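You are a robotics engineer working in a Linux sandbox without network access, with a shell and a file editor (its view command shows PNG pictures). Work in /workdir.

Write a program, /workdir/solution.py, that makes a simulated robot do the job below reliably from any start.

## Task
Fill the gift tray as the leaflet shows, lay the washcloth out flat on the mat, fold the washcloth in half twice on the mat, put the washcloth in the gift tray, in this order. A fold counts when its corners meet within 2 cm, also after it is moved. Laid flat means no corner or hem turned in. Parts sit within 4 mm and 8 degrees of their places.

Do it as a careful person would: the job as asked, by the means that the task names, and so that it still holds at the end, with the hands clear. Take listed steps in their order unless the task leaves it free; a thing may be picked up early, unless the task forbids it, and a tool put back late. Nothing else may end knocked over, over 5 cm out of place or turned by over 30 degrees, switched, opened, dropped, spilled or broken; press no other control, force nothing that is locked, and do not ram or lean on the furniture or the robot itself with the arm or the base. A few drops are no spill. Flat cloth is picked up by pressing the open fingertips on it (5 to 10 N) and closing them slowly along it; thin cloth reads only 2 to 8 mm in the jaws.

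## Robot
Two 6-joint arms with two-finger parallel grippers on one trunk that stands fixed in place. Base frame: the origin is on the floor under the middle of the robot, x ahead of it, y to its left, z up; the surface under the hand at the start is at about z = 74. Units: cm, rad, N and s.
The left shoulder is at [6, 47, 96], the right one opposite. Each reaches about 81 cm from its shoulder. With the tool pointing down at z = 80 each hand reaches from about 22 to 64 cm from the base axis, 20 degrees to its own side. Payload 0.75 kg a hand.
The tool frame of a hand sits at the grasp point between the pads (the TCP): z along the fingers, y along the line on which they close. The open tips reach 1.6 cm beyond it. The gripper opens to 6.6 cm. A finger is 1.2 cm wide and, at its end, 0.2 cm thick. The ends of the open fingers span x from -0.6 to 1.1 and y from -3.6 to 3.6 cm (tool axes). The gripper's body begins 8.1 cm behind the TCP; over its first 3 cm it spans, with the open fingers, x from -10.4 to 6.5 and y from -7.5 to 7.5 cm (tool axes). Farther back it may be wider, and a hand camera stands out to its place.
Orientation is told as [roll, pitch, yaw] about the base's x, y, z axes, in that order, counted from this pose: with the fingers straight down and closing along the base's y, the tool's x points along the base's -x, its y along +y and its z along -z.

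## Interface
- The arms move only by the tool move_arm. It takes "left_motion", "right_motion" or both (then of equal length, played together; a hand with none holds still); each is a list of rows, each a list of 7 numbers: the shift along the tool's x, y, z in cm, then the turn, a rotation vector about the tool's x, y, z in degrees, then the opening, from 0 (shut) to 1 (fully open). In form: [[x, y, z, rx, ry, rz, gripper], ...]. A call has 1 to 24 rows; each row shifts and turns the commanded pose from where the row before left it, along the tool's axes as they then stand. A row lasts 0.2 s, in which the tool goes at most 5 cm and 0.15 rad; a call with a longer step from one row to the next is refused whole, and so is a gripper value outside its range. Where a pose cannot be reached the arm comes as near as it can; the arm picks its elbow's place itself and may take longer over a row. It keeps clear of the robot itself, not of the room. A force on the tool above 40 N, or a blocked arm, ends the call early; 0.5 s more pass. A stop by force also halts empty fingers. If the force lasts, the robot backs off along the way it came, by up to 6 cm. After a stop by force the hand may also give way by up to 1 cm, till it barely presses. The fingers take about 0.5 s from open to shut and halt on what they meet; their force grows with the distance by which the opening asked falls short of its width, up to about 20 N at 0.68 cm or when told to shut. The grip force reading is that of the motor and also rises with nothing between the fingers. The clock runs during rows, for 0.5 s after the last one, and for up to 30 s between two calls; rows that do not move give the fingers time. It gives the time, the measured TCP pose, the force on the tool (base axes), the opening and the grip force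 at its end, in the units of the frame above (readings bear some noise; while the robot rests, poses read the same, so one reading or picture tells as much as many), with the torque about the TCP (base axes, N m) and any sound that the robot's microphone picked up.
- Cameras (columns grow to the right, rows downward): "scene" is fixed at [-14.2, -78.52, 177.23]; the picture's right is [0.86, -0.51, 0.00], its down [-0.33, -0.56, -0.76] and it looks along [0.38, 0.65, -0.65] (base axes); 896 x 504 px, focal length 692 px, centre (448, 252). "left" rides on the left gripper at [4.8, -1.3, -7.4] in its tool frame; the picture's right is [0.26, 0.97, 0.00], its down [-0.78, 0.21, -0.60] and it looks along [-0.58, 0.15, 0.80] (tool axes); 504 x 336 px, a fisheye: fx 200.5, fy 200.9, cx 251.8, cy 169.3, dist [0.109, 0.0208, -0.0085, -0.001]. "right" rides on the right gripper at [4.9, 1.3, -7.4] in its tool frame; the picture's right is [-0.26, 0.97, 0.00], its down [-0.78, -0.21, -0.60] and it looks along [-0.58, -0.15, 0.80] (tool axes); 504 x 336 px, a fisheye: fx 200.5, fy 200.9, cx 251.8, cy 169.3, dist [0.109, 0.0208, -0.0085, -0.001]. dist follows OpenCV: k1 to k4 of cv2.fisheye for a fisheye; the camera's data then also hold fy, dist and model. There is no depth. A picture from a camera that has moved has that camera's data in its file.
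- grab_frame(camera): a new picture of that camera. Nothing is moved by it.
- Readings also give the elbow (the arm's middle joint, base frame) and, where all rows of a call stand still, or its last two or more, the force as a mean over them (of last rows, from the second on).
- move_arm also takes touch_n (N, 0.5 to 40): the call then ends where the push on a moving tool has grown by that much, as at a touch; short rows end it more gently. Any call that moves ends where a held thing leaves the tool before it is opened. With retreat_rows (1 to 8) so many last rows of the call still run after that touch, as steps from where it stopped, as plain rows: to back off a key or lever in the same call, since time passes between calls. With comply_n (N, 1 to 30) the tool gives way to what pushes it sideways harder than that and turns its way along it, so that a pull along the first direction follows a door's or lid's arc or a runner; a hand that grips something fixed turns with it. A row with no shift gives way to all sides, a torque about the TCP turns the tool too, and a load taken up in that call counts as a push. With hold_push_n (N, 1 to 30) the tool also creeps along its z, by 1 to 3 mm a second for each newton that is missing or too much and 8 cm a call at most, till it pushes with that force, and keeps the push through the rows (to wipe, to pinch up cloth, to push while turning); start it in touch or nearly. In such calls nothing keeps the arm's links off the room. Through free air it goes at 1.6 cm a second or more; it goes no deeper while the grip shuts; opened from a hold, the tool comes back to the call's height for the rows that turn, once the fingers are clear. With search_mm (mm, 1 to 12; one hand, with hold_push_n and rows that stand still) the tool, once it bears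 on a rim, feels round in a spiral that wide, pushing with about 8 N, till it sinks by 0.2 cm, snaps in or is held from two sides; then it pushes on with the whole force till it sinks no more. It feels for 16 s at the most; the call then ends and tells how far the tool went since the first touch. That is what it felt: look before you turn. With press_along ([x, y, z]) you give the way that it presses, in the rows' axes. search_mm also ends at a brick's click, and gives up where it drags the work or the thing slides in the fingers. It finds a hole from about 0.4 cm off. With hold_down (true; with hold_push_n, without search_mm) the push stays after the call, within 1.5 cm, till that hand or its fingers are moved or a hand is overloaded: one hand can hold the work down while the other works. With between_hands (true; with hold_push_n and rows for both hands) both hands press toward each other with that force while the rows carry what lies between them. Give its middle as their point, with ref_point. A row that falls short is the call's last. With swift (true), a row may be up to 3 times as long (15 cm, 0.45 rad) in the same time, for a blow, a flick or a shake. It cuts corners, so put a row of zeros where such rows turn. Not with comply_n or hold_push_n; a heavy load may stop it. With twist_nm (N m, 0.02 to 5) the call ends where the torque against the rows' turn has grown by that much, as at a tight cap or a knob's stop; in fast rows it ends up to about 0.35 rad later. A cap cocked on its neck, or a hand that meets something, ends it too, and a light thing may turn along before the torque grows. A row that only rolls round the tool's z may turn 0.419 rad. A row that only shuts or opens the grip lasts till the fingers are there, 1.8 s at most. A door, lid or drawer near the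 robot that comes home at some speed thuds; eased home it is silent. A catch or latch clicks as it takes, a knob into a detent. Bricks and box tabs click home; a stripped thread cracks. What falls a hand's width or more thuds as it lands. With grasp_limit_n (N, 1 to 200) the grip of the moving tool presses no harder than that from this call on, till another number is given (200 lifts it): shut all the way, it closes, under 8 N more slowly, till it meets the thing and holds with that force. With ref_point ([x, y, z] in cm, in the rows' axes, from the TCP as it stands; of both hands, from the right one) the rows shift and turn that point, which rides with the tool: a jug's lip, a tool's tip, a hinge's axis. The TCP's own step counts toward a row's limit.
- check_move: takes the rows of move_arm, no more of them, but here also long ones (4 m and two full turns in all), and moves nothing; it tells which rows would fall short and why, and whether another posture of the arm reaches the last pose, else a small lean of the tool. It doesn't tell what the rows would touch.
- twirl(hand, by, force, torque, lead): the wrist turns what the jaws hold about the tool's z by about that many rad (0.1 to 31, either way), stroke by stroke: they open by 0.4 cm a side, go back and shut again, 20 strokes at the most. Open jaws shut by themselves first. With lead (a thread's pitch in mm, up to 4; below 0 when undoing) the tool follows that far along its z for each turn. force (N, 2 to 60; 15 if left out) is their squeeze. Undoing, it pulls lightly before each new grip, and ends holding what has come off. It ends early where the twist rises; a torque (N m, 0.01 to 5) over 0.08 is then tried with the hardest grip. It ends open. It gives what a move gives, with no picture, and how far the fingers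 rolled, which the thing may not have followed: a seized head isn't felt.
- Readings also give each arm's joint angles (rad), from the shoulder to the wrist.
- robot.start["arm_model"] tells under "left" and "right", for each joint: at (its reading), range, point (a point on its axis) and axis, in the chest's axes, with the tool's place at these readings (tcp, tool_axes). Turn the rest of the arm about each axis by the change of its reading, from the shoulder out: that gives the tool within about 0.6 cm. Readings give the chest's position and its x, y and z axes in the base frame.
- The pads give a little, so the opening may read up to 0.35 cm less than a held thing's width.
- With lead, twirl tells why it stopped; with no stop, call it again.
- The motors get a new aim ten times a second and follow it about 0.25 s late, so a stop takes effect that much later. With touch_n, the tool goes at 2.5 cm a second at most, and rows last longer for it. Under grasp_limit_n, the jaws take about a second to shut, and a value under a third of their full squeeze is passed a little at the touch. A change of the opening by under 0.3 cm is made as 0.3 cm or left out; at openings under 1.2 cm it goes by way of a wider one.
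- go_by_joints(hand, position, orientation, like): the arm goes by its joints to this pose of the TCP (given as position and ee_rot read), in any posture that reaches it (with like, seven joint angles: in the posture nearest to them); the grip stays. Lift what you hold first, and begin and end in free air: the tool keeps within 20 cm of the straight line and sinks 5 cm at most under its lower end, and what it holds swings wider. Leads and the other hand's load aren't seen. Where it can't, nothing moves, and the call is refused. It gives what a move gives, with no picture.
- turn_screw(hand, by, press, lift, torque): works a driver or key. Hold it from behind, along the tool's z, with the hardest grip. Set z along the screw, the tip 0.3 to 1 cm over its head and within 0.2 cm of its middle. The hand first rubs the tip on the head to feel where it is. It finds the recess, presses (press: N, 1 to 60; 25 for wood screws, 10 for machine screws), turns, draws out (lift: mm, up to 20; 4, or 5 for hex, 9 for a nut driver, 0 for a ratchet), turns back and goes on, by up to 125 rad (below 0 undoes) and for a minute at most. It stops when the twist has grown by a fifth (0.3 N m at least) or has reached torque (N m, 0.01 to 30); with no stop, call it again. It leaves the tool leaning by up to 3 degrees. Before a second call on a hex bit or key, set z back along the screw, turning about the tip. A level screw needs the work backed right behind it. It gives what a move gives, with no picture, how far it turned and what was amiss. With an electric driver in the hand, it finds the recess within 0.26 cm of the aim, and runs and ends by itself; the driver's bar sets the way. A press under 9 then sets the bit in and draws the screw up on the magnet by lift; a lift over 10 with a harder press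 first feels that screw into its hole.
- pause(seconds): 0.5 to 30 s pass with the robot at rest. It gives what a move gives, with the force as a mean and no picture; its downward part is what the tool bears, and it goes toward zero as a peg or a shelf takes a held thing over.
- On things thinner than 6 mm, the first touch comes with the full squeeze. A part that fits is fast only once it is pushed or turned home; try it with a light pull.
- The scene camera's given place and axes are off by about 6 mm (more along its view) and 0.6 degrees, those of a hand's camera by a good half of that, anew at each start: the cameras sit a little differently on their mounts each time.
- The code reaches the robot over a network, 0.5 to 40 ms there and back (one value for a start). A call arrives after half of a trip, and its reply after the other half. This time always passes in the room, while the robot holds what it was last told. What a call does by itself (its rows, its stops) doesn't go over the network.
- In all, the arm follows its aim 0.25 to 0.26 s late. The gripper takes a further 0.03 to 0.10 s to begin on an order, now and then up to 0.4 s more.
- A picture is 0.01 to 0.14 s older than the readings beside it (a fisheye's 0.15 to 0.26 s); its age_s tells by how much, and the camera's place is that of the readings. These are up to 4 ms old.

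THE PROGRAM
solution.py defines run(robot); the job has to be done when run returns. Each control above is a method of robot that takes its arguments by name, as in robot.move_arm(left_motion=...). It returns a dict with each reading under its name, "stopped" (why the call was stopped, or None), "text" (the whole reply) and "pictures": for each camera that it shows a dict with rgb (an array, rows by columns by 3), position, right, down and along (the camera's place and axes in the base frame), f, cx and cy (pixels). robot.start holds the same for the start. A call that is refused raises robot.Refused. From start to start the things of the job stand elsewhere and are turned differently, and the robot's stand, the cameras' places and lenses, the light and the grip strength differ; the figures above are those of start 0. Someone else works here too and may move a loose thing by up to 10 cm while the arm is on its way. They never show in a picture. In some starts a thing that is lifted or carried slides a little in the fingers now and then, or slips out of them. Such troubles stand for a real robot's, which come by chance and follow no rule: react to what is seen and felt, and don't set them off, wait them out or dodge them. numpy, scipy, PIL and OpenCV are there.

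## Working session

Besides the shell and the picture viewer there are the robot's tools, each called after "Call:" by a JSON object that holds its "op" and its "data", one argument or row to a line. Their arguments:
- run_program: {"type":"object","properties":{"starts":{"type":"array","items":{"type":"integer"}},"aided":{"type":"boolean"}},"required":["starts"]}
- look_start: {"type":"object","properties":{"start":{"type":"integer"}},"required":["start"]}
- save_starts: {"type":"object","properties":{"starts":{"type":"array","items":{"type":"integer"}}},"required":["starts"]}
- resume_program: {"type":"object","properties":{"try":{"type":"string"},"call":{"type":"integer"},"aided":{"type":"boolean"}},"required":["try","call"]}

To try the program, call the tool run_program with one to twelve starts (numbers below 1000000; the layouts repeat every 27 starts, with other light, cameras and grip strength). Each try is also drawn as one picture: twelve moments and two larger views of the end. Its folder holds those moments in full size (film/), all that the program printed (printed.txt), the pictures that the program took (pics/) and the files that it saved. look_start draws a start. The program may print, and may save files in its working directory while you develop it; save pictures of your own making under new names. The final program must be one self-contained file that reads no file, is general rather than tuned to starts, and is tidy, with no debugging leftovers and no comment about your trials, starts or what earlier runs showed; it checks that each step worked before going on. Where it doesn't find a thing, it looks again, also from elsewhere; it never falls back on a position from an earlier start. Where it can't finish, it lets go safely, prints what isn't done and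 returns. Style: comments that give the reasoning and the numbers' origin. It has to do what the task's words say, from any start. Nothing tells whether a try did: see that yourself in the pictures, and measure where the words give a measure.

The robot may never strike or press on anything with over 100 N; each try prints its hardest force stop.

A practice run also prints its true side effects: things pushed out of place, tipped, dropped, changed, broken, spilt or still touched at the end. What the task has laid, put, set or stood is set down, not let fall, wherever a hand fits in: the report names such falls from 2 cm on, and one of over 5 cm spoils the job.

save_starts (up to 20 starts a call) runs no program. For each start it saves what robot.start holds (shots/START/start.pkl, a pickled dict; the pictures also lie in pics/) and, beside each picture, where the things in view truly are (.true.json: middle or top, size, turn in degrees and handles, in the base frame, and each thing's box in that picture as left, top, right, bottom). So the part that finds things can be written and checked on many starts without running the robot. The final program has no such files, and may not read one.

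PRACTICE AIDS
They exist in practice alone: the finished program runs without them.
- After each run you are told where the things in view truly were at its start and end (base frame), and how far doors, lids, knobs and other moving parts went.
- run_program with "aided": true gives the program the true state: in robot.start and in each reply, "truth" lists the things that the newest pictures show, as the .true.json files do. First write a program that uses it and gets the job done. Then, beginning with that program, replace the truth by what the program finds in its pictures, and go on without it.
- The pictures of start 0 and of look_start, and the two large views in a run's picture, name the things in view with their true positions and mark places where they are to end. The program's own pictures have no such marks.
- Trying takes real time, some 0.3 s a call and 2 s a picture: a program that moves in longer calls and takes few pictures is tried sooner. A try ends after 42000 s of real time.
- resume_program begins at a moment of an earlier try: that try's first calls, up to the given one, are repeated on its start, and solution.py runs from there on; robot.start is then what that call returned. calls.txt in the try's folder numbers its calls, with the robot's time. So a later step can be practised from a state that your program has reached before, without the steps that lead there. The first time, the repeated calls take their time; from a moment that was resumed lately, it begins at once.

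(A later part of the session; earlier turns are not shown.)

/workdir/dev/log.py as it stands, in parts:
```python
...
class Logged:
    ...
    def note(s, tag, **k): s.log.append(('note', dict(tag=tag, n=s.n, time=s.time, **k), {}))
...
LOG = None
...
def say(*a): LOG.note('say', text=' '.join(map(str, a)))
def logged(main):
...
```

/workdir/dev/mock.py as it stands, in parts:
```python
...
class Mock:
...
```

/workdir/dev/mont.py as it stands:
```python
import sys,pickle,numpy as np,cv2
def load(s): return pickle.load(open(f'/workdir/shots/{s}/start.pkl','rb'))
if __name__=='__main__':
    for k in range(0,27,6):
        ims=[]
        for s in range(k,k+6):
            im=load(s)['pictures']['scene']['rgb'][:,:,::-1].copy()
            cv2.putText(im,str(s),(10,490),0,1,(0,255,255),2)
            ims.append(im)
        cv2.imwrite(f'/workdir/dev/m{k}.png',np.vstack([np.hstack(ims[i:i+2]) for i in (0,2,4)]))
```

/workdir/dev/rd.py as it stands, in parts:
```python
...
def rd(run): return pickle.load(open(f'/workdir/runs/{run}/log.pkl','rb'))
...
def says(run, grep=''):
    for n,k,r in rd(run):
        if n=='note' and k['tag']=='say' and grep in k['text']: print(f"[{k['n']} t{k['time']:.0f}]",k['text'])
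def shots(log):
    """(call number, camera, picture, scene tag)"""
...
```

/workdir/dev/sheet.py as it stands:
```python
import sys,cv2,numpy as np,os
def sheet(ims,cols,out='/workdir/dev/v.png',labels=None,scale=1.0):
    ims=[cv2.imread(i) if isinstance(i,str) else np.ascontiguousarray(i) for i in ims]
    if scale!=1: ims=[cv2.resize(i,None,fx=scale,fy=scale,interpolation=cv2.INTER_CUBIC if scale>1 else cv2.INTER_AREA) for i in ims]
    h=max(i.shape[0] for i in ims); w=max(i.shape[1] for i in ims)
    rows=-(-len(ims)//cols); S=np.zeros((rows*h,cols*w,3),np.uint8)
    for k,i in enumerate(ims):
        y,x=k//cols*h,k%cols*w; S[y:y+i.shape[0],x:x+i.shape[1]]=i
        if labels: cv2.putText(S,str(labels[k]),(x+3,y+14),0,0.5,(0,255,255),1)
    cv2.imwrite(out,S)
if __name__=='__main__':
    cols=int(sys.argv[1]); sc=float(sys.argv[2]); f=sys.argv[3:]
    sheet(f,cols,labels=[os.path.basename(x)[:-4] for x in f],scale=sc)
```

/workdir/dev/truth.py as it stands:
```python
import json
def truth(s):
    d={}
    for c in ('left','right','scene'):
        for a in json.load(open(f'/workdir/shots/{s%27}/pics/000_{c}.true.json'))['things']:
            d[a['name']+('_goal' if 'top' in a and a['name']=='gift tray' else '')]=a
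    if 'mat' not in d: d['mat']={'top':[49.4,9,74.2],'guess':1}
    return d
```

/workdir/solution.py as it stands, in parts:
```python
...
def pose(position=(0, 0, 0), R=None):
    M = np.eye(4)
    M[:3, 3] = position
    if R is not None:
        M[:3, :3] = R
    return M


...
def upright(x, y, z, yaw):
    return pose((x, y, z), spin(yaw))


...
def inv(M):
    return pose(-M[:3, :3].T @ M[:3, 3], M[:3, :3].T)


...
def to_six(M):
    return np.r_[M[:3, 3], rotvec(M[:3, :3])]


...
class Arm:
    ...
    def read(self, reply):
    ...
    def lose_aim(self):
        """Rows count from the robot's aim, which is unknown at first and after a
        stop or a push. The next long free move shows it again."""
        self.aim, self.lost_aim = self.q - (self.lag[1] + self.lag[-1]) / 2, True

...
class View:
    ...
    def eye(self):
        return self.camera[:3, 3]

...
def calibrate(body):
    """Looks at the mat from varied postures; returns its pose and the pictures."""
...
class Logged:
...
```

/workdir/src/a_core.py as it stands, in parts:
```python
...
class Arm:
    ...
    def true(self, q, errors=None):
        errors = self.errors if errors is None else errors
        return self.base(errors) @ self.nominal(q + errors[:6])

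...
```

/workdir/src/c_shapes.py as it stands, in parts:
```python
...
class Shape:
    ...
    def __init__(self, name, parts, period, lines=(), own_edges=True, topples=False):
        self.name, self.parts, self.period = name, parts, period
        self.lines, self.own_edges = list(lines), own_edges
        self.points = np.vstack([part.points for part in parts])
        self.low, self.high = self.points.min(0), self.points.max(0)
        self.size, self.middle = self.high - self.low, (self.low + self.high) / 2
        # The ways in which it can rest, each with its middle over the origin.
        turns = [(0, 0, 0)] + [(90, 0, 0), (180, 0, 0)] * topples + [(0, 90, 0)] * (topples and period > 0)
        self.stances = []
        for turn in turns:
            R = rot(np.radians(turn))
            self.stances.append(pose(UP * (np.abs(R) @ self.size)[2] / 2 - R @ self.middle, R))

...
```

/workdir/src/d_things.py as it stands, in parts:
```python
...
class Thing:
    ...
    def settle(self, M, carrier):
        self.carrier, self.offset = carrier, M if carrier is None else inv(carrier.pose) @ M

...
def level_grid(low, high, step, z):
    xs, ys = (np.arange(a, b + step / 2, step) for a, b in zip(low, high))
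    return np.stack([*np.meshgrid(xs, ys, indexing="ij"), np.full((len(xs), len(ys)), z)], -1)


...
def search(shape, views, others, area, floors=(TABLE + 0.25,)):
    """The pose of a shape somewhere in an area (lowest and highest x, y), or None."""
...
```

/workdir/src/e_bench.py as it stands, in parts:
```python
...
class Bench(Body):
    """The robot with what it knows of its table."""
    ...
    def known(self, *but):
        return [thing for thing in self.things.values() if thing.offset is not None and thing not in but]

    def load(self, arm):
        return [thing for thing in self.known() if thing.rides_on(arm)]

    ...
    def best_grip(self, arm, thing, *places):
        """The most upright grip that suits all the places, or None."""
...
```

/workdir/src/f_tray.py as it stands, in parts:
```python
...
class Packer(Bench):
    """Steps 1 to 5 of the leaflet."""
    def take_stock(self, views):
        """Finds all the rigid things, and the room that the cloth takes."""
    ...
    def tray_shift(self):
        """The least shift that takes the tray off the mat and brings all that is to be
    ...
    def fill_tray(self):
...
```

View /workdir/start0/pics/000_scene.png

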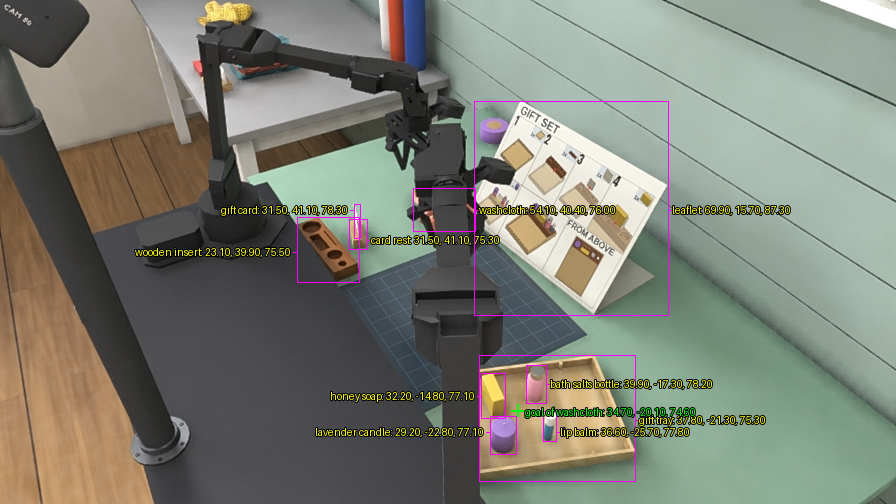

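```bash
cd /workdir; cat dev/e5.py; cat dev/e6.py; cat dev/t_find.py; python3 -c "
import json
print(json.dumps(json.load(open('shots/0/pics/000_scene.true.json')))[:3000])"
```

```text
def pinch(b, arm, point, yaw, opening, force=6, z=0.6, hover=7):
    point = np.array([point[0], point[1], MAT_TOP + z])
    M = arm.reaching(point, yaw, 0, None, TIPS)
    if arm.solve(raised(M, hover)) is None or arm.solve(M) is None: raise Trouble(f'pinch {arm.name} {point} {yaw}')
    b.move(arm, raised(M, hover), opening=opening); b.look(arm)
    b.move(arm, raised(M, 0.8), speed=12); b.creep(arm, raised(M, 0.8), TIPS, 0.3, 1)
    b.push(arm, force, 7); p = apply(arm.tool, TIPS); f = arm.force.copy()
    b.push(arm, force, 1, 0, grasp_limit_n=200)
    say('pinch', arm.name, 'off', p - point, 'F', f[2], 'w', arm.width, 'tilt', np.degrees(np.arccos(-M[2, 2])).round())
    return M
def overview(b, centre, tag):
    L, R = b.arms
    b.move_both({a: [viewing(a, centre + [0, a.side * 6, 0], 38, a.azimuth(centre), 22)] for a in b.arms}, openings={L: 6.6, R: 6.6})
    b.look(L); b.look(R)
    return scene(b, tag)
def park(b, a): b.move(a, a.reaching((28, a.side * 36, 104), -a.side * 60, 20))
def flat2(v): return unit(v * [1, 1, 0])
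def outward(C, k): return flat2(flat2(C[k] - C[(k + 1) % 4]) + flat2(C[k] - C[k - 1]))
def hang_lay(b, a, M, k, yaw, turn, zone, tag):
    o = b.right if a is b.left else b.left
    A, B = zone + [14.5, a.side * 15.5, 0], zone + [-14.5, -a.side * 15, 0]; d = unit(B - A)
    top = np.array([A[0] - 6, A[1] - a.side * 1, 115.5])
    b.move(a, raised(M, 3), speed=8); b.look(a)
    p = apply(M, TIPS)
    b.move(a, a.reaching(p + (top - p) * [0.3, 0.3, 0.6], yaw, 0, None, TIPS), a.reaching(top, yaw, 0, None, TIPS), speed=15)
    b.move(o, viewing(o, top - UP * 23, 36, o.azimuth(top), 60, 8))
    b.pause(0.8); b.look(a); b.look(o); C = np.roll(scene(b, tag + 'hang', False), -k, axis=0); grip = apply(a.tool, TIPS)
    def side(C): return bearing((C[1] + C[3]) / 2 - C[2])
    say(tag, 'hang', (C - grip).round(0).tolist(), 'w', a.width, 'open rel yaw', wrap(side(C) - yaw).round())
    az = a.azimuth(zone)
    want = yaw + wrap(bearing(-d) + turn - side(C)); yaw = az + np.clip(wrap(want - az), -145, 145)
    b.move(a, a.reaching(top, yaw, 0, None, TIPS)); b.pause(0.8); b.look(a); b.look(o)
    C = np.roll(scene(b, tag + 'turned', False), -k, axis=0); say(tag, 'open rel back', wrap(side(C) - bearing(-d)).round(), 'wanted', turn)
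    park(b, o)
    def at(s, h): return a.reaching(A + d * s + UP * h, yaw, 0, None, TIPS)
    b.move(a, at(0, 39), at(6, 33), at(22, 17), speed=14); scene(b, tag + 'half', False)
    b.move(a, at(38, 4), at(42, 1.2), speed=14); scene(b, tag + 'laid', False); b.look(a)
    b.grip(a, 3); b.move(a, at(43.5, 3), at(43.5, 12), speed=12)
    return overview(b, zone, tag)
def tip(b, a, C, k, c=0.5, w=4):
    out = outward(C, k); yaw = near(bearing(out) + 90, a.azimuth(C[k]))
    return pinch(b, a, C[k] - out * c, yaw, w), yaw
def main(robot):
    b = start_aided(robot); L, R = b.arms; lay = layout()
    var = {1: 0, 2: 1, 13: 2, 16: 3, 18: 4, 20: 5, 22: 6, 26: 7, 4: 8, 24: 9}[lay]; say('variant', var)
    mx, my = MAT[:2, 3]; cx = min(mx, max(mx - 3, 39.4))
    zone = np.array([39, np.clip(my, -3, 7) + 1, MAT_TOP])
    centre = apply(G, LOG.truth['washcloth']['centre'])
    b.move_both({L: [viewing(L, centre, 30, L.azimuth(centre))], R: [R.reaching((28, -36, 104), 60, 20)]}); b.look(L)
    C = scene(b, 'heap', False); k = 1
    out = flat2(C[k] - centre); yaw = near(bearing(out) + 90, L.azimuth(C[k]))
    M = pinch(b, L, C[k] - out * 1.0, yaw, 4.5)
    if L.width < 0.15: M = pinch(b, L, C[k] - out * 3.0, yaw, 5.5)
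    C = hang_lay(b, L, M, k, yaw, 0, zone, 'A')
    turns = [(0, 180, 0), (0, 90, 0), (180, 0, 0), (0, 0, 0)][var % 4]
    for i, turn in enumerate(turns):
        if i == 2 and LOG.truth['washcloth']['lies_open'] > 0.7: break
        k = int(np.argmax(C @ [1, 1, 0])); park(b, R)
        M, yaw = tip(b, L, C, k)
        if L.width < 0.15: b.move(L, raised(M, 8)); C = scene(b, 'again'); M, yaw = tip(b, L, C, k, 1.5)
        C = hang_lay(b, L, M, k, yaw, turn, zone, 'BCD'[i])
    if LOG.truth['washcloth']['lies_open'] < 0.6: return
    # ---- two-hand lay from the near edge
    i = min(range(4), key=lambda i: C[i][0] + C[i - 1][0]); kl, kr = sorted((i, (i - 1) % 4), key=lambda j: -C[j][1])
    yaws = {}
    for a, k in ((L, kl), (R, kr)):
        C = scene(b, 'before', False); M, yaws[a] = tip(b, a, C, k); b.move(a, raised(M, 1.5), speed=8); b.look(a)
    yaws = {a: near(-a.side * 45 if wrap(yaws[a] + a.side * 45, 180) ** 2 < 45 ** 2 else a.side * 45, yaws[a]) for a in b.arms}
    say('yaws', list(yaws.values())); d = 26.5
    def sheet(x, y, h, dd=d): return {a: a.reaching((x, y + a.side * dd / 2, MAT_TOP + h), yaws[a], 0, None, TIPS) for a in b.arms}
    def go(pts, speed): S = [sheet(*p) for p in pts]; return b.move_both({a: [s[a] for s in S] for a in b.arms}, speed)
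    go([(32, zone[1], 16, d - 1), (cx + 4, my, 31), (cx + 13, my, 31)], 15); b.pause(0.8); scene(b, 'sheet', False); say('w', L.width, R.width, L.force, R.force)
    go([(cx + 16, my, 28), (cx + 12, my, 24), (cx - 9, my, 3.5), (cx - 12, my, 1.0)], 12); scene(b, 'laid'); b.look(L); b.look(R)
    b.grip([L, R], 3); go([(cx - 13, my, 3, d + 2), (cx - 13, my, 12, d + 6)], 10)
    mid = np.array([cx, my, MAT_TOP]); C = overview(b, mid, 'flat')
    if LOG.truth['washcloth']['lies_open'] < 0.85: return
    # ---- fold 1
    c, w = [(0.5, 4), (0.7, 3), (1.0, 3.5)][var % 3]
    mid = C.mean(0); idx = {(int(np.sign(p[0] - mid[0])), int(np.sign(p[1] - mid[1]))): i for i, p in enumerate(C)}
    paths = {}; got = {}
    for a in b.arms:
        C = scene(b, 'before'); M, yaws[a] = tip(b, a, C, idx[1, a.side], c, w); b.move(a, raised(M, 1.0), speed=8); b.look(a); got[a] = apply(M, TIPS)
    C = scene(b, 'picked')
    for a in b.arms:
        k = idx[-1, a.side]; p0, p1 = got[a], C[k] - outward(C, k) * (c + w / 2); p0[2] = p1[2] = MAT_TOP
        say('corner in tool', apply(inv(a.tool @ pose(TIPS)), C[idx[1, a.side]]))
        paths[a] = [a.reaching(p0 + s * (p1 - p0) + UP * h, yaws[a] - a.side * 90 * min(1, s * 1.2), 0, None, TIPS) for s, h in ((0.15, 6), (0.35, 10.5), (0.55, 12), (0.8, 8), (1, 3), (1, 1.3))]
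    b.move_both(paths, 12); scene(b, 'over'); b.look(L); b.look(R); say('w', L.width, R.width)
    b.grip([L, R], 3); scene(b, 'opened'); b.move_both({a: [shifted(a.tool, [-1, a.side, 2.5]), shifted(a.tool, [-1, a.side, 10])] for a in b.arms}, 10)
    C = overview(b, mid - [7, 0, 0], 'fold1'); say('gaps', [(C[idx[1, s]] - C[idx[-1, s]]).round(1) for s in (1, -1)])
    # ---- fold 2
    a = L if my > -5 else R
    c, w, along = [(1.5, 4, 7), (1.5, 4, 4.5), (2.2, 5.5, 6), (0.7, 4, 6)][var // 2 % 4]
    e0 = (C[idx[1, a.side]] + C[idx[-1, a.side]]) / 2; e1 = (C[idx[1, -a.side]] + C[idx[-1, -a.side]]) / 2
    u = flat2(e1 - e0); v = np.cross(u, UP) * -a.side
    p0, p1 = e0 + u * c + v * along, e1 - u * (c + w / 2) + v * along; p0[2] = p1[2] = MAT_TOP
    yaw = near(bearing(u) + 90, 0)
    o = R if a is L else L; park(b, o)
    M = pinch(b, a, p0, yaw, w, 7, 1.0); b.move(a, raised(M, 2), speed=8); b.look(a); scene(b, 'picked2')
    b.move(a, *[a.reaching(p0 + s * (p1 - p0) + UP * h, yaw, 0, None, TIPS) for s, h in ((0.15, 6), (0.35, 10.5), (0.55, 12))], speed=12); scene(b, 'mid2'); b.look(a)
    b.move(a, *[a.reaching(p0 + s * (p1 - p0) + UP * h, yaw, 0, None, TIPS) for s, h in ((0.8, 8.5), (1, 4), (1, 2.2))], speed=12); scene(b, 'over2'); b.look(a)
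    b.grip(a, 3.5); b.move(a, shifted(a.tool, u + UP * 2.5), shifted(a.tool, u + UP * 10), speed=10)
    mid = e1 - u * 7 + v * 7.5; C = overview(b, mid, 'fold2'); say('spread', max(norm(p - q) for p in C for q in C))
    # ---- carry
    park(b, L)
    if var % 3 == 0: out = unit(u - v); p = C.mean(0) - out * 2.0
    elif var % 3 == 1: out = -v; p = C.mean(0) - u * 4 + v * 1.8
    else: out = -u; p = (e0 + e1) / 2 + u * 2.0 + v * 7.5
    yaw = near(bearing(out) + 90, R.azimuth(p))
    M = pinch(b, R, p, yaw, 6, 8, 1.6); b.move(R, raised(M, 2), speed=8); b.look(R); p[2] = MAT_TOP
    def at(s, h): return R.reaching(p + out * s + UP * h, yaw, 0, None, TIPS)
    b.move(R, at(-8, 10), at(-12, 24), speed=12); scene(b, 'lifted'); b.look(R)
    b.move(R, at(-16, 19), at(-3, 5), at(-2, 1.5), speed=10); b.grip(R, 5); b.move(R, at(-1, 12), speed=10)
    C = overview(b, mid, 'carried'); say('spread', max(norm(p - q) for p in C for q in C))
run = logged(main)
import re
def main(robot):
    b = start_aided(robot); L, R = b.arms; lay = layout()
    if lay == 3:
        b.move(R, R.reaching((35, -50, 104), 0, 0))
        b.move(L, L.reaching((38, 20, 90), 0, 0))
        for y in (40, 12, -8):
            for z in (74.6, 77, 81):
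                for tilt, lean in ((0, 0), (20, 180), (15, -60)):
                    if (z != 74.6 and (y != 12 or tilt)): continue
                    out = []
                    for yaw in range(-180, 180, 30):
                        M = L.hand((33, y, z), yaw, tilt, lean, TIPS); q = L.solve(M)
                        if q is None: out.append('--'); continue
                        rows = [r for r in b.line(L, L.aim, q, 4)]; N = L.nominal(q)
                        rows += [np.r_[N[:3, :3].T @ [-0.75, 0, 0], 0, 0, 0]] * 20
                        r = robot.check_move(left_motion=[[*map(float, w[:3]), *map(float, np.degrees(w[3:])), 0.6] for w in rows])
                        if yaw == 0 and y == 40 and not tilt: say(r['text'][:600])
                        m = re.search(r'rows? (\d+)', r['text'])
                        out.append('%.1f' % (33 - 0.75 * (int(m.group(1)) - 5)) + ('b' if 'body' in r['text'] else '?') if m else 'ok')
                    say(y, z, tilt, lean, ' '.join(out))
    T = G @ TP('gift tray'); d = np.array([0, -1.0, 0])
    # grip the wall where the line through the middle along d leaves the tray
    loc = T[:3, :3].T @ d; s = min(10.3 / abs(loc[0] + 1e-9), 13.5 / abs(loc[1] + 1e-9)); p = loc * s
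    along = 90 if abs(abs(p[0]) - 10.3) < 1e-3 else 0
    P = apply(T, p); P[2] = 75.1; yaw = near(yaw_of(T) + along, R.azimuth(P))
    M = R.reaching(P, yaw, 0, None, TIPS)
    b.move(R, raised(M, 12), opening=2.4); b.look(R); b.move(R, M, speed=10); b.grip(R, 0); say('w', R.width, R.force)
    b.move(R, shifted(M, d * 12), speed=6, free=False); say('F', R.force, (R.tool - shifted(M, d * 12))[:3, 3]); b.look(R)
    b.grip(R, 2.4); b.move(R, raised(shifted(M, d * 12), 15)); b.look(R); b.robot.grab_frame(camera='scene')
    say(to_six(inv(T) @ G @ TP('gift tray')))
run = logged(main)
exec(open('/workdir/dev/rd.py').read())
runs=sys.argv[1:] or ['005_start0','005_start3','008_start3','008_start7']+[f'007_start{s}' for s in (1,2,13,16,18,20,22,26,4,24)]
for run in runs:
    log=rd(run); G=calG(log); V=views(log); tr=V[11].truth; V=V[12:28] if '005' in run else V[:12]; o=[]
    for sh in SHAPES:
        if sh is CARD or TN[sh.name] not in tr: continue
        t0=time.time(); search.last=(0,0); M=search(sh,V,[],((19,-66),(66,58))); T=truepose(tr,sh,G)
        if M is None: o.append(f'{sh.name[:4]} NONE {np.round(search.last,2)}'); continue
        e=apply(M,sh.middle)-apply(T,sh.middle); a=wrap(yaw_of(M)-yaw_of(T),sh.period) if sh.period else 0
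        o.append(f'{sh.name[:4]} {e[0]:.1f},{e[1]:.1f},{e[2]:.1f} {a:.0f}d{"" if M[2,2]>.9 else " LYING"} {search.last[0]:.2f}/{search.last[1]:.2f}'+(f' {time.time()-t0:.1f}s' if run==runs[0] else ''))
    print(run[-7:],' | '.join(o))
{"time_s": 0.0, "things": [{"name": "gift tray", "centre": [37.8, -21.3, 75.3], "size": [21.2, 27.6, 2.4], "yaw": -111.0, "tilt": 0, "foot_top_z": [74.0, 76.6], "box": [479, 355, 635, 481]}, {"name": "wooden insert", "centre": [23.1, 39.9, 75.5], "size": [19.8, 5.8, 3.0], "yaw": -87.0, "tilt": 0, "foot_top_z": [74.0, 77.0], "box": [297, 217, 359, 282]}, {"name": "lavender candle", "centre": [29.2, -22.8, 77.1], "size": [4.2, 4.2, 5.0], "yaw": -111.0, "tilt": 0, "foot_top_z": [74.6, 79.6], "box": [490, 416, 516, 454]}, {"name": "bath salts bottle", "centre": [39.9, -17.3, 78.2], "size": [3.2, 3.2, 7.2], "yaw": -111.0, "tilt": 0, "foot_top_z": [74.6, 81.9], "box": [526, 365, 546, 403]}, {"name": "lip balm", "centre": [36.6, -25.7, 77.8], "size": [1.7, 1.7, 6.4], "yaw": -111.0, "tilt": 0, "foot_top_z": [74.6, 81.0], "box": [543, 411, 556, 441]}, {"name": "honey soap", "centre": [32.2, -14.8, 77.1], "size": [6.0, 2.2, 4.8], "yaw": -103.0, "tilt": 0, "foot_top_z": [74.6, 79.5], "box": [481, 373, 505, 418]}, {"name": "gift card", "centre": [31.5, 41.1, 78.3], "size": [6.0, 0.3, 7.0], "yaw": -108.0, "tilt": 0, "foot_top_z": [74.8, 81.8], "box": [354, 204, 360, 238]}, {"name": "washcloth", "centre": [54.1, 40.4, 76.0], "corners": [[49.6, 26.5, 74.5], [61.4, 36.1, 75.3], [60.5, 52.9, 75.4], [50.1, 48.1, 76.1]], "top_z": 80.1, "own_corners": [[51.6, 42.2, 74.3], [49.6, 26.5, 74.5], [63.5, 39.9, 74.3], [60.8, 49.1, 74.3]], "lies_open": 0.35, "box": [413, 188, 475, 231]}, {"name": "mat", "top": [39.4, 9.0, 74.2], "size": [38.0, 38.0], "yaw": -90.0}, {"name":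 "gift tray", "top": [34.7, -20.1, 74.6], "size": [19.6, 19.4], "yaw": -111.0}, {"name": "card rest", "centre": [31.5, 41.1, 75.3], "size": [7.4, 3.2, 2.6], "yaw": -108.0, "tilt": 0, "foot_top_z": [74.0, 76.6], "box": [349, 219, 367, 249]}, {"name": "leaflet", "centre": [69.9, 15.7, 87.3], "size": [42.0, 19.3, 26.5], "yaw": -83.0, "tilt": 0, "foot_top_z": [74.0, 100.5], "box": [474, 101, 668, 315]}]}
```

```bash
cd /workdir; python3 - <<'E'
import re
p='src/c_shapes.py'; s=open(p).read()
s=s.replace("turns = [(0, 0, 0)] + [(90, 0, 0), (180, 0, 0)] * topples + [(0, 90, 0)] * (topples and period > 0)","turns = [(0, 0, 0)] + [(90, 0, 0)] * topples + [(0, 90, 0)] * (topples and period > 0)")
open(p,'w').write(s)
E
cat > dev/e7.py <<'E'
TN={'tray':'gift tray','insert':'wooden insert','candle':'lavender candle','bottle':'bath salts bottle','lip balm':'lip balm','soap':'honey soap','card':'gift card','card rest':'card rest'}
def tpose(name):
    a = LOG.truth[TN[name]]; return G @ upright(*a['centre'], a['yaw']) @ pose((0, 0, -a['size'][2] / 2))
def audit(p, tag):
    o = []
    for t in p.known():
        if TN[t.name] in LOG.truth:
            e = to_six(inv(tpose(t.name)) @ t.pose); o.append(f'{t.name[:6]} {e[0]:.2f},{e[1]:.2f},{e[2]:.2f},{np.degrees(e[5]):.0f}d')
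    say('audit', tag, ' | '.join(o))
_refit = Bench.refit
def refit(self, thing, view, reach=9.0):
    ok = _refit(self, thing, view, reach)
    if TN[thing.name] in LOG.truth and LOG.truth[TN[thing.name]].get('tilt', 0) < 3:
        e = to_six(inv(tpose(thing.name)) @ thing.pose); say('   vs truth', e[:3], round(np.degrees(e[5]), 1))
    return ok
Bench.refit = refit
def main(robot):
    global G
    p = Packer(robot); p.mat, views = calibrate(p)
    LOG.note('cal', mat=p.mat, errors={a.name: a.errors for a in p.arms}, mounts={a.name: a.mounts for a in p.arms})
    G = p.mat @ inv(upright(*LOG.truth['mat']['top'], 0))
    p.take_stock(views); audit(p, 'stock')
    p.fill_tray(); audit(p, 'end')
run = logged(main)
E
cat > dev/build.sh <<'E'
#!/bin/bash
cd /workdir; cat src/[a-y]_*.py dev/log.py dev/xc.py "$@" > solution.py; python3 -c "import ast;ast.parse(open('solution.py').read())" && python3 -m pyflakes solution.py 2>/dev/null | head
E
chmod +x dev/build.sh; dev/build.sh dev/e7.py; grep -n "def viewing\|def near\b\|def near(" solution.py
```

```text
263:    def viewing(self, point, distance, yaw, tilt=0.0, ahead=8.0):
1592:def near(yaw, to, period=180): return to + wrap(yaw - to, period)
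1593:def viewing(arm, point, distance, yaw, tilt=0.0, ahead=8.0):
```

```bash
cd /workdir; cat > dev/t_mock7.py <<'E'
import sys,os,time; sys.path.insert(0,'/workdir/dev'); sys.path.insert(0,'/workdir'); os.chdir('/tmp')
import solution as S, numpy as np, traceback
from mock import Mock
from truth import truth
N=[int(a) for a in sys.argv[1:]] or range(27)
for n in N:
    m=Mock(S,n); S.LOG=S.Logged(m); S.G=np.eye(4); p=S.Packer(S.LOG); p.mat=S.upright(*S.LOG.truth['mat']['top'],0)
    for a in p.arms: a.lag={1:np.zeros(6),-1:np.zeros(6)}; a.lose_aim()
    T=p.things; missing=[sh.name for sh in T if S.TN[sh.name] not in S.LOG.truth]
    if missing: print(n,'missing',missing); continue
    for sh in (S.TRAY,S.INSERT,S.REST): T[sh].settle(S.tpose(sh.name),None)
    for sh in S.GIFTS: T[sh].settle(S.tpose(sh.name),T[S.TRAY])
    T[S.CARD].settle(S.tpose('card'),T[S.REST])
    w=S.LOG.truth.get('washcloth')
    if w: 
        import cv2
        hull=np.float32(w['corners'])[:,:2]; g=S.level_grid((19,-70),(70,70),1.0,0).reshape(-1,3)
        g=g[[cv2.pointPolygonTest(hull,(float(x),float(y)),False)>0 for x,y,_ in g]]; p.cloth_points=np.vstack([g+[0,0,z] for z in (74.5,76,77.5)])
    p.look=lambda a:None; p.refit=lambda *a:True; p.find=lambda *a:None; p.seated=lambda *a:True
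    ev=[]
    take=p.take
    def tk(arm,thing,goal):
        g=p.best_grip(arm,thing,thing.pose,goal); m.held[arm.name]=S.GRIPS[thing.shape][2]-0.1
        ev.append(f'{arm.name[0]}:{thing.name[:6]}'+(f'/{g.cost}' if g and g.cost else '')+(f'>{goal[0,3]:.0f},{goal[1,3]:.0f}' if arm is p.left else '')); take(arm,thing,goal)
    p.take=tk
    po=p.push_out; p.push_out=lambda i,g:(ev.append(f'push {i.pose[0,3]:.1f}>{g[0,3]:.1f}'),po(i,g))
    ev.append('shift '+str(p.tray_shift()[:2])); t0=time.process_time()
    try: p.fill_tray()
    except Exception as e: ev.append('EXC '+(repr(e) if isinstance(e,S.Trouble) else traceback.format_exc()[-600:]))
    print(n,' '.join(ev),'t',round(m.t),'cpu',round(time.process_time()-t0),[e[1]['text'] for e in S.LOG.log if e[0]=='note' and 'LOST' in e[1].get('text','')][:2],flush=True)
E
python3 dev/t_mock7.py 2>&1 | cut -c1-330 | head -80
```

```text
Traceback (most recent call last):
  File "/workdir/dev/t_mock7.py", line 18, in <module>
    g=g[[cv2.pointPolygonTest(hull,(float(x),float(y)),False)>0 for x,y,_ in g]]; p.cloth_points=np.vstack([g+[0,0,z] for z in (74.5,76,77.5)])
         ~~~~~~~~~~~~~~~~~~~~^^^^^^^^^^^^^^^^^^^^^^^^^^^^^^^^
cv2.error: OpenCV(4.12.0) /io/opencv/modules/imgproc/src/geometry.cpp:105: error: (-215:Assertion failed) total >= 0 && (depth == CV_32S || depth == CV_32F) in function 'pointPolygonTest'
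```

```bash
cd /workdir; sed -i "s/hull=np.float32(w\['corners'\])\[:,:2\]/hull=np.float32(w['corners'])[:,:2].copy()/" dev/t_mock7.py; python3 dev/t_mock7.py 2>&1 | cut -c1-330 | head -80
```

```text
0 shift [ 0. -5.] l:card r>30,0 push 23.1>27.3 l:insert>40,0 r:insert r:card r:soap r:candle r:bottle r:lip ba l:card r>32,41 t 144 cpu 7 []
1 shift [0. 0.] l:insert>30,0 r:insert l:card r>30,0 r:card r:soap r:candle r:bottle r:lip ba l:card r>38,22 t 126 cpu 6 []
2 shift [0. 0.] push 23.2>27.3 l:insert>30,0 r:insert l:card r>30,0 r:card r:soap r:candle r:bottle r:lip ba l:card r>39,42 t 135 cpu 6 []
3 shift [  0. -10.] push 25.4>27.3 l:insert/18>30,0 r:insert l:card r>30,0 r:card r:soap r:candle r:bottle r:lip ba l:card r>35,34 t 144 cpu 6 []
4 shift [-8. -2.] l:insert>30,0 r:insert l:card r>30,0 r:card r:soap r:candle r:bottle r:lip ba l:card r>44,38 t 139 cpu 7 []
5 shift [ 0. -9.] l:insert>30,0 r:insert l:card r>30,0 r:card r:soap r:candle r:bottle r:lip ba l:card r>34,40 t 146 cpu 7 []
6 shift [ 3. -4.] l:insert>30,0 r:insert EXC Trouble('there is no free place to hand the card rest over') t 37 cpu 73 []
7 shift [  0. -12.] push 24.0>27.3 l:insert>30,0 r:insert l:card r>30,0 r:card/18 r:soap r:candle r:bottle r:lip ba l:card r>36,16 t 141 cpu 6 []
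8 shift [  0. -13.] l:insert>30,0 r:insert l:card r>30,0 r:card r:soap r:candle r:bottle r:lip ba l:card r>32,29 t 137 cpu 6 []
9 shift [  0. -11.] l:insert>30,0 r:insert l:card r>30,0 r:card r:soap r:candle r:bottle r:lip ba l:card r>38,29 t 137 cpu 6 []
10 shift [ 0. -6.] push 25.6>27.3 l:insert>30,0 r:insert l:card r>30,0 r:card r:soap r:candle r:bottle r:lip ba l:card r>36,34 t 144 cpu 6 []
11 shift [  4. -13.] push 22.9>27.3 l:insert>30,0 r:insert l:card r>30,0 r:card r:soap r:candle r:bottle r:lip ba l:card r>36,22 t 143 cpu 6 []
12 shift [-8. -7.] l:insert>30,0 r:insert l:card r>30,0 r:card r:soap r:candle r:bottle r:lip ba l:card r>48,24 t 140 cpu 6 []
13 shift [-4. -3.] l:insert>30,0 r:insert l:card r>30,0 r:card r:soap r:candle r:bottle r:lip ba l:card r>46,46 t 141 cpu 6 []
14 shift [ 0. -8.] l:insert>30,0 r:insert l:card r>30,0 r:card r:soap r:candle r:bottle r:lip ba l:card r>30,41 t 140 cpu 7 []
15 shift [  0. -10.] push 24.6>27.3 l:insert>30,0 r:insert l:card r>30,0 r:card r:soap r:candle r:bottle r:lip ba l:card r>36,37 t 145 cpu 6 []
16 missing ['card rest']
17 shift [ 0. -9.] push 24.7>27.3 l:insert/24>30,0 r:insert l:card r>30,0 r:card r:soap r:candle r:bottle r:lip ba l:card r>34,35 t 147 cpu 7 []
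18 shift [0. 0.] push 24.6>27.3 l:insert>30,0 r:insert l:card r>30,0 r:card r:soap r:candle r:bottle r:lip ba/24 l:card r>38,42 t 141 cpu 6 []
19 shift [  0. -11.] push 24.8>27.3 l:insert>30,0 r:insert l:card r>30,0 r:card r:soap r:candle r:bottle r:lip ba l:card r>39,16 t 146 cpu 7 []
20 shift [0. 0.] l:card r>30,0 push 23.4>27.3 l:insert>40,0 r:insert r:card r:soap r:candle r:bottle r:lip ba l:card r>33,27 t 139 cpu 8 []
21 shift [0. 0.] l:insert>30,0 r:insert l:card r>30,0 r:card r:soap r:candle r:bottle r:lip ba l:card r>34,34 t 124 cpu 6 []
22 shift [ 0. -1.] push 24.1>27.3 l:insert>30,0 r:insert l:card r>30,0 r:card r:soap r:candle r:bottle r:lip ba l:card r>38,30 t 136 cpu 7 []
23 shift [ 0. -4.] l:insert>30,0 r:insert l:card r>30,0 r:card r:soap r:candle r:bottle r:lip ba l:card r>28,50 t 151 cpu 7 []
24 shift [-2. -1.] l:card r>30,0 l:insert>40,0 r:insert r:card r:soap r:candle r:bottle r:lip ba l:card r>40,39 t 136 cpu 6 []
25 shift [  0. -16.] push 25.2>27.3 l:insert>30,0 r:insert l:card r>30,0 r:card r:soap r:candle r:bottle r:lip ba l:card r>38,29 t 146 cpu 8 []
26 shift [0. 0.] l:insert>30,0 r:insert l:card r>30,0 r:card r:soap r:candle r:bottle r:lip ba l:card r>45,35 t 131 cpu 7 []
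```

Call:
{"op": "run_program", "data": {
  "starts": [1,2,7,12],
  "aided": true
}}

```text
start 1: the program ran to its end; ended at 265 s after 264 calls; force stops 0; side effects: gift insert is still touched; picture: runs/009_start1/film.png
truly, at the start (base frame, cm): gift tray middle [40.0, -38.2, 75.2], turned -88.0 degrees; wooden insert middle [28.0, 31.2, 75.5], turned -89.0 degrees; lavender candle middle [32.7, -43.0, 77.0], turned -88.0 degrees; bath salts bottle middle [40.4, -33.7, 78.1], turned -88.0 degrees; lip balm middle [40.7, -42.7, 77.7], turned -88.0 degrees; honey soap middle [32.4, -34.5, 76.9], turned -80.0 degrees; gift card middle [38.0, 21.9, 78.3], turned -63.0 degrees; washcloth middle [50.0, 19.1, 76.3], its own corners [[49.2, 20.4, 74.3], [41.5, 13.3, 74.4], [58.6, 16.4, 74.6], [59.7, 24.1, 74.3]], 28% lying open; mat top [44.4, -6.0, 74.2], turned -90.0 degrees; gift tray top [36.7, -38.4, 74.5], turned -88.0 degrees; card rest middle [38.0, 21.9, 75.3], turned -63.0 degrees
truly, at the end (base frame, cm): gift tray middle [40.0, -38.2, 75.2], turned -88.0 degrees; wooden insert middle [45.6, -10.5, 99.8], turned -119.0 degrees; lavender candle middle [32.7, -43.0, 77.0], turned -88.0 degrees; bath salts bottle middle [39.8, -37.0, 78.1], turned -84.0 degrees; lip balm middle [40.7, -42.7, 77.7], turned -88.0 degrees; honey soap middle [32.0, -34.7, 76.9], turned -77.0 degrees; gift card middle [38.0, 21.9, 78.3], turned -63.0 degrees; washcloth middle [50.0, 19.1, 76.3], its own corners [[49.2, 20.4, 74.3], [41.5, 13.3, 74.4], [58.6, 16.4, 74.6], [59.7, 24.1, 74.3]], 28% lying open; mat top [44.4, -6.0, 74.2], turned -90.0 degrees; gift tray top [36.7, -38.4, 74.5], turned -88.0 degrees; card rest middle [38.0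, 21.9, 75.3], turned -63.0 degrees; leaflet middle [79.8, -5.9, 87.3], turned -77.0 degrees
EXC Trouble('the insert would not go into the tray')
sim 264.9 real 1206 cpu 20

start 2: the program ran to its end; ended at 280 s after 180 calls; force stops 0; side effects: gift insert is still touched; picture: runs/009_start2/film.png
truly, at the start (base frame, cm): gift tray middle [42.8, -43.3, 75.2], turned 2.0 degrees; wooden insert middle [23.2, 37.4, 75.5], turned 91.0 degrees; lavender candle middle [47.6, -50.6, 77.0], turned 2.0 degrees; bath salts bottle middle [38.3, -43.0, 78.1], turned 2.0 degrees; lip balm middle [47.3, -42.6, 77.7], turned 2.0 degrees; honey soap middle [39.1, -50.9, 76.9], turned 10.0 degrees; gift card middle [38.7, 42.2, 78.3], turned -93.0 degrees; washcloth middle [47.0, 37.1, 76.2], its own corners [[45.1, 38.7, 74.3], [40.2, 27.1, 76.4], [55.8, 33.6, 74.3], [55.8, 42.5, 74.3]], 30% lying open; mat top [39.4, -1.0, 74.2], turned -90.0 degrees; gift tray top [42.9, -46.6, 74.5], turned 2.0 degrees; leaflet middle [72.7, -15.5, 87.3], turned -84.0 degrees; card rest middle [38.7, 42.2, 75.3], turned -93.0 degrees
truly, at the end (base frame, cm): gift tray middle [42.7, -43.6, 75.2], turned -2.0 degrees; wooden insert middle [44.1, -33.7, 77.0], turned 0.0 degrees; lavender candle middle [47.0, -51.3, 77.0], turned -1.0 degrees; bath salts bottle middle [38.3, -42.9, 78.1], turned -2.0 degrees; lip balm middle [47.2, -43.4, 77.7], turned -2.0 degrees; honey soap middle [38.5, -51.2, 76.9], turned 7.0 degrees; gift card middle [38.7, 42.2, 78.3], turned -93.0 degrees; washcloth middle [47.0, 37.1, 76.2], its own corners [[45.1, 38.7, 74.3], [40.2, 27.0, 76.4], [55.8, 33.6, 74.3], [55.8, 42.5, 74.3]], 30% lying open; mat top [39.4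, -1.0, 74.2], turned -90.0 degrees; gift tray top [42.6, -46.9, 74.5], turned -2.0 degrees; card rest middle [38.7, 42.2, 75.3], turned -93.0 degrees; leaflet middle [72.7, -15.5, 87.3], turned -84.0 degrees
EXC Trouble('the insert would not go into the tray')
sim 279.7 real 1357 cpu 13

start 7: the program ran to its end; ended at 182 s after 154 calls; force stops 0; side effects: none; picture: runs/009_start7/film.png
truly, at the start (base frame, cm): gift tray middle [44.0, -43.5, 75.4], turned -1.0 degrees; wooden insert middle [24.0, 8.3, 75.5], turned -84.0 degrees; lavender candle middle [48.4, -51.1, 77.1], turned -1.0 degrees; bath salts bottle middle [39.6, -43.0, 78.3], turned -1.0 degrees; lip balm middle [48.6, -43.1, 77.9], turned -1.0 degrees; honey soap middle [39.9, -50.9, 77.0], turned 7.0 degrees; gift card middle [35.6, 15.7, 78.3], turned -111.0 degrees; washcloth middle [48.3, 18.1, 76.1], its own corners [[45.8, 19.3, 74.3], [45.1, 6.4, 75.4], [58.5, 16.5, 74.3], [54.4, 26.9, 74.3]], 32% lying open; mat top [39.4, -21.0, 74.2], turned -90.0 degrees; gift tray top [44.0, -46.8, 74.6], turned -1.0 degrees; card rest middle [35.6, 15.7, 75.3], turned -111.0 degrees; leaflet middle [71.9, -18.5, 87.3], turned -92.0 degrees
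truly, at the end (base frame, cm): gift tray middle [43.9, -55.9, 75.2], turned 0.0 degrees; wooden insert middle [44.0, -45.7, 76.0], turned 0.0 degrees; lavender candle middle [48.4, -63.4, 77.0], turned 0.0 degrees; bath salts bottle middle [39.4, -55.3, 78.1], turned 0.0 degrees; lip balm middle [48.4, -55.4, 77.7], turned 0.0 degrees; honey soap middle [39.9, -63.4, 76.9], turned 8.0 degrees; gift card middle [29.8, 0.1, 78.4], turned -112.0 degrees; washcloth middle [48.3, 18.1, 76.1], its own corners [[45.8, 19.3, 74.3], [45.1, 6.4, 75.4], [58.5, 16.5, 74.3], [54.4, 26.9, 74.3]], 32% lying open; mat top [39.4, -21.0, 74.2], turned -90.0 degrees; gift tray top [43.9, -59.2, 74.5], turned 0.0 degrees; card rest middle [29.9, 0.0, 75.4], turned -112.0 degrees
EXC Trouble('the right hand has no grip on the card')
sim 181.6 real 691 cpu 13

start 12: the program ran to its end; ended at 126 s after 112 calls; force stops 0; side effects: none; picture: runs/009_start12/film.png
truly, at the start (base frame, cm): gift tray middle [55.2, -41.1, 75.3], turned -123.0 degrees; wooden insert middle [33.6, 21.5, 75.5], turned -79.0 degrees; lavender candle middle [46.5, -40.8, 77.1], turned -123.0 degrees; bath salts bottle middle [58.1, -37.6, 78.2], turned -123.0 degrees; lip balm middle [53.2, -45.1, 77.8], turned -123.0 degrees; honey soap middle [51.1, -33.6, 77.1], turned -115.0 degrees; gift card middle [48.5, 23.5, 78.3], turned -118.0 degrees; washcloth middle [57.8, 19.9, 76.1], its own corners [[55.2, 22.7, 74.3], [49.9, 10.4, 75.4], [66.5, 14.9, 74.3], [67.0, 24.9, 74.3]], 33% lying open; mat top [49.4, -11.0, 74.2], turned -90.0 degrees; gift tray top [52.5, -39.3, 74.6], turned -123.0 degrees; card rest middle [48.5, 23.5, 75.3], turned -118.0 degrees
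truly, at the end (base frame, cm): gift tray middle [48.1, -49.3, 75.2], turned -125.0 degrees; wooden insert middle [49.0, -44.0, 79.3], turned -132.0 degrees; lavender candle middle [39.5, -48.8, 77.0], turned -120.0 degrees; bath salts bottle middle [54.2, -49.8, 76.1], turned -142.0 degrees; honey soap middle [44.3, -41.6, 76.9], turned -117.0 degrees; gift card middle [48.5, 23.5, 78.3], turned -118.0 degrees; washcloth middle [57.8, 19.9, 76.1], its own corners [[55.2, 22.7, 74.3], [49.9, 10.4, 75.4], [66.5, 14.9, 74.3], [67.0, 24.9, 74.3]], 33% lying open; mat top [49.4, -11.0, 74.2], turned -90.0 degrees; card rest middle [48.5, 23.5, 75.3], turned -118.0 degrees; leaflet middle [85.4, -7.6, 87.3], turned -91.0 degrees
EXC Trouble('the insert was not found')
sim 126.1 real 433 cpu 13
```

```bash
cd /workdir; cat > dev/s.py <<'E'
exec(open('/workdir/dev/rd.py').read())
run=sys.argv[1]; lo=int(sys.argv[2]) if len(sys.argv)>2 else 0; hi=int(sys.argv[3]) if len(sys.argv)>3 else 99999; g=sys.argv[4] if len(sys.argv)>4 else ''
import re
for n,k,r in rd(run):
    if n=='note' and k['tag']=='say' and lo<=k['n']<=hi and re.search(g,k['text']):
        t=re.sub(r'\s+',' ',k['text']).replace('[ ','[')
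        if 'Traceback' in t: t=t[-250:]
        if 'vs truth' in t: print('  |T',t[9:],end='')
        else: print(f"\n[{k['n']} t{k['time']:.0f}]",t[:330],end='')
print()
E
python3 dev/s.py 009_start7; python3 dev/s.py 009_start12
```

```text
[36 t31] audit stock tray 0.08,0.07,-0.17,-0d | insert -0.01,-0.05,-0.08,0d | card r -0.01,0.05,-0.05,-1d | card -0.01,0.04,-0.05,-1d | soap -0.04,-0.10,-0.21,-0d | candle -0.02,0.08,-0.18,-0d | bottle -0.10,0.10,-0.16,-0d | lip ba -0.07,0.01,-0.25,-0d
[36 t31] tray shift [0. -12. 0.]
[39 t39] refit tray [-0.11 0. 0.06 -0.06 0.03 -0.06] 0.86 125  |T  [-0.03 0.07 -0.11] -0.1
[53 t59] refit insert [-0.05 -0.01 0.07 -0.14 0.12 -0.01] 0.92 269  |T  [-0.07 -0.05 -0.01] 0.1
[64 t76] refit insert [0.03 0. -0.09 -0.19 -0.16 -0.15] 0.92 339  |T  [0.01 0.1 0.02] -0.2
[67 t79] take insert [-0.09 0.09 0.07] [0.3 -0.2 -0.1]
[68 t80] width 5.74 30.5
[72 t84] refit insert held [0.05 0.14 -0.01 -0.32 -0.34 -0.14] 0.86 289  |T  [-0.07 0.08 0.02] -0.2
[73 t85] set down insert [0.23 -0.02 0.19 -0. -0. -0. ] [-1.7 5.9 5.1]
[79 t95] refit insert [-0.1 0.1 0.3 -0.36 -0.82 0.17] 0.9 325  |T  [-0.1 0.1 0.1] 0.0
[81 t97] take insert [0.16 0.09 -0.02] [0.9 0.6 1.2]
[82 t99] width 5.74 30.7
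[86 t104] refit insert held [0.04 0.03 -0.03 -0.48 0.38 0.09] 0.89 300  |T  [-0.08 0.04 -0.11] 0.0
[86 t104] refit tray [0.01 0.01 -0.02 -0.03 -0. 0.02] 0.62 40  |T  [-0.05 0.04 -0.12] 0.0
[90 t107] over [0.03 0.15 2.22 0.06 0.04 0.12] [-0.5 -0.2 -0.7]
[91 t109] down [0.34 0.06 1.24 0.01 -0.53 0.09] [-0.9 1.1 1.4]
[92 t110] seat [0.39 0.06 0.88 0. -0.53 0.08] [-10.7 0.8 24.1]
[97 t114] refit insert held [0.23 -0.01 0.05 -0.15 -5.28 -0.09] 0.89 299
[97 t114] refit tray [0.05 0.04 -0.03 -0.03 -0.01 0.03] 0.57 31  |T  [-0. 0.08 -0.16] 0.0
[101 t117] over [0.02 -0.1 2.18 -0.06 0.36 0.02] [0.1 -0.4 -2.1]
[102 t119] down [0.2 0.07 1.91 0.2 0.06 0.26] [-10.4 -1.7 21.3]
[105 t128] STOP stopped in row 4 (right hand): it sank and bears again, or is held from two sides; the commanded pose is now the measured one
[105 t128] search [0.43 -0.13 0.96 -0.94 -3.06 -0.5 ] [-1.4 0.6 3.3] ['the right tool went since the first touch: [0.07, -0.16, -0.94]']
[109 t132] refit insert held [0.1 0. 0.05 0.01 -2.54 0.08] 0.88 297
[109 t132] refit tray [0.02 0. 0.04 0.03 0.08 -0.1 ] 0.67 60  |T  [-0.09 0.08 -0.12] -0.0
[113 t135] over [0.18 -0.01 2.16 0.05 0.02 -0.2 ] [1.2 0. -2.9]
[114 t136] down [0.4 0.02 1.24 0.15 -0.78 -0.21] [-0.3 -0.5 2.1]
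[115 t137] seat [0.34 0.01 0.89 0.16 -0.5 -0.21] [-9.9 -0.6 22.3]
[120 t142] refit insert held [0.21 -0.01 0.06 -0.32 -5.1 -0.11] 0.93 313
[120 t142] refit tray [0.01 0.03 0.01 -0. 0.1 -0.02] 0.71 63  |T  [-0.08 0.11 -0.11] -0.1
[123 t144] over [-0. -0.03 2.22 0.18 0.22 -0.44] [-2.4 -1.2 -0.6]
[124 t145] down [0.08 -0.09 1.11 -0.24 0.12 0.42] [-1. 1.5 1.1]
[125 t146] seat [0.04 -0.06 0.04 -0.25 0.29 0.4 ] [-3.7 0.3 4.9]
[131 t152] refit tray [0.08 -0.02 0.03 0.01 0.2 -0.1 ] 0.89 137  |T  [0. 0.08 -0.08] -0.2
[131 t152] seated insert [-0.03 -0. 0.04 -0.06 -0.27 0.5 ] 0.91
[134 t156] refit card rest [0.2 0.04 -0.09 0.07 -0.09 0.29] 0.8 99  |T  [0.19 0.09 -0.14] -0.5
[136 t159] take card rest [-0.01 -0.16 0.13] [0.2 0. 0.5]
[137 t160] width 3.12 30.8
[141 t164] refit card rest held [-0.02 0.16 0.11 0.03 -0.15 0.18] 0.73 66  |T  [0.1 0.11 -0.03] 0.1
[142 t165] set down card rest [0.14 -0.02 0.19 -0. 0. -0. ] [-0.4 2.1 8.9]
[148 t175] refit card [-0.31 -0.05 0.07 -0.17 0.1 2.1 ] 0.4 50
[148 t175] LOST the card is no longer where it was
[154 t182] ng, host.pose @ seat_of(shape)) ~~~~~~~~~^^^^^^^^^^^^^^^^^^^^^^^^^^^^^^^^^^^^^^^^ File "solution.py", line 1230, in take raise Trouble(f"the {arm.name} hand has no grip on the {thing.name}") <run_path>.Trouble: the right hand has no grip on the card 

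[36 t30] audit stock tray -0.14,0.02,-0.10,-0d | insert 0.01,0.04,-0.05,0d | card r -0.10,0.02,-0.07,1d | card -0.10,0.02,-0.07,1d | soap -0.11,0.09,-0.26,0d | candle -0.12,-0.08,-0.14,-0d | bottle -0.11,-0.02,-0.16,-0d | lip ba -0.06,0.01,-0.18,-0d
[36 t30] tray shift [-7. -7. 0.]
[39 t40] refit tray [0.01 -0.09 -0.01 0.01 0.3 0.08] 0.76 138  |T  [-0.13 -0.07 -0.11] -0.1
[53 t64] refit insert [-0.01 0. 0.06 -0.35 -0. -0.05] 0.94 335  |T  [0. 0.04 0.01] 0.3
[57 t67] take insert [-0.11 0.02 0.04] [0.4 -1.1 0.8]
[58 t68] width 5.75 31.1
[62 t72] refit insert held [0.04 0.12 0.04 0.05 -0.34 0.06] 0.87 285  |T  [-0. 0.08 -0.03] 0.4
[63 t73] set down insert [0.03 -0.01 0.22 -0. 0. -0. ] [-0.7 3.2 10.2]
[69 t83] refit insert [-0.02 -0.21 0.26 0.55 -0.42 -0.06] 0.79 275
[73 t86] take insert [0.1 0.1 0.33] [1.3 0.9 0. ]
[74 t87] width 5.76 30.8
[78 t95] refit insert held [-0. -0.06 -0.69 -0.11 -0.24 -0.16] 0.81 262  |T  [-0.11 -0.06 -0.09] 0.4
[78 t95] refit tray [0.02 -0. -0. -0. -0.01 0. ] 0.29 4  |T  [-0.13 0. -0.08] 0.2
[82 t102] STOP stopped in row 10 (right hand): the held thing left the tool; the commanded pose is now the measured one
[82 t102] LOST the insert slipped out of the right hand
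[112 t126] ^^^^^^^^^^^^^^^^^^^^^^^^^^^^^^^^^^^^^^^^ File "solution.py", line 1326, in persist self.find(thing) ~~~~~~~~~^^^^^^^ File "solution.py", line 1188, in find raise Trouble(f"the {thing.name} was not found") <run_path>.Trouble: the insert was not found 
```

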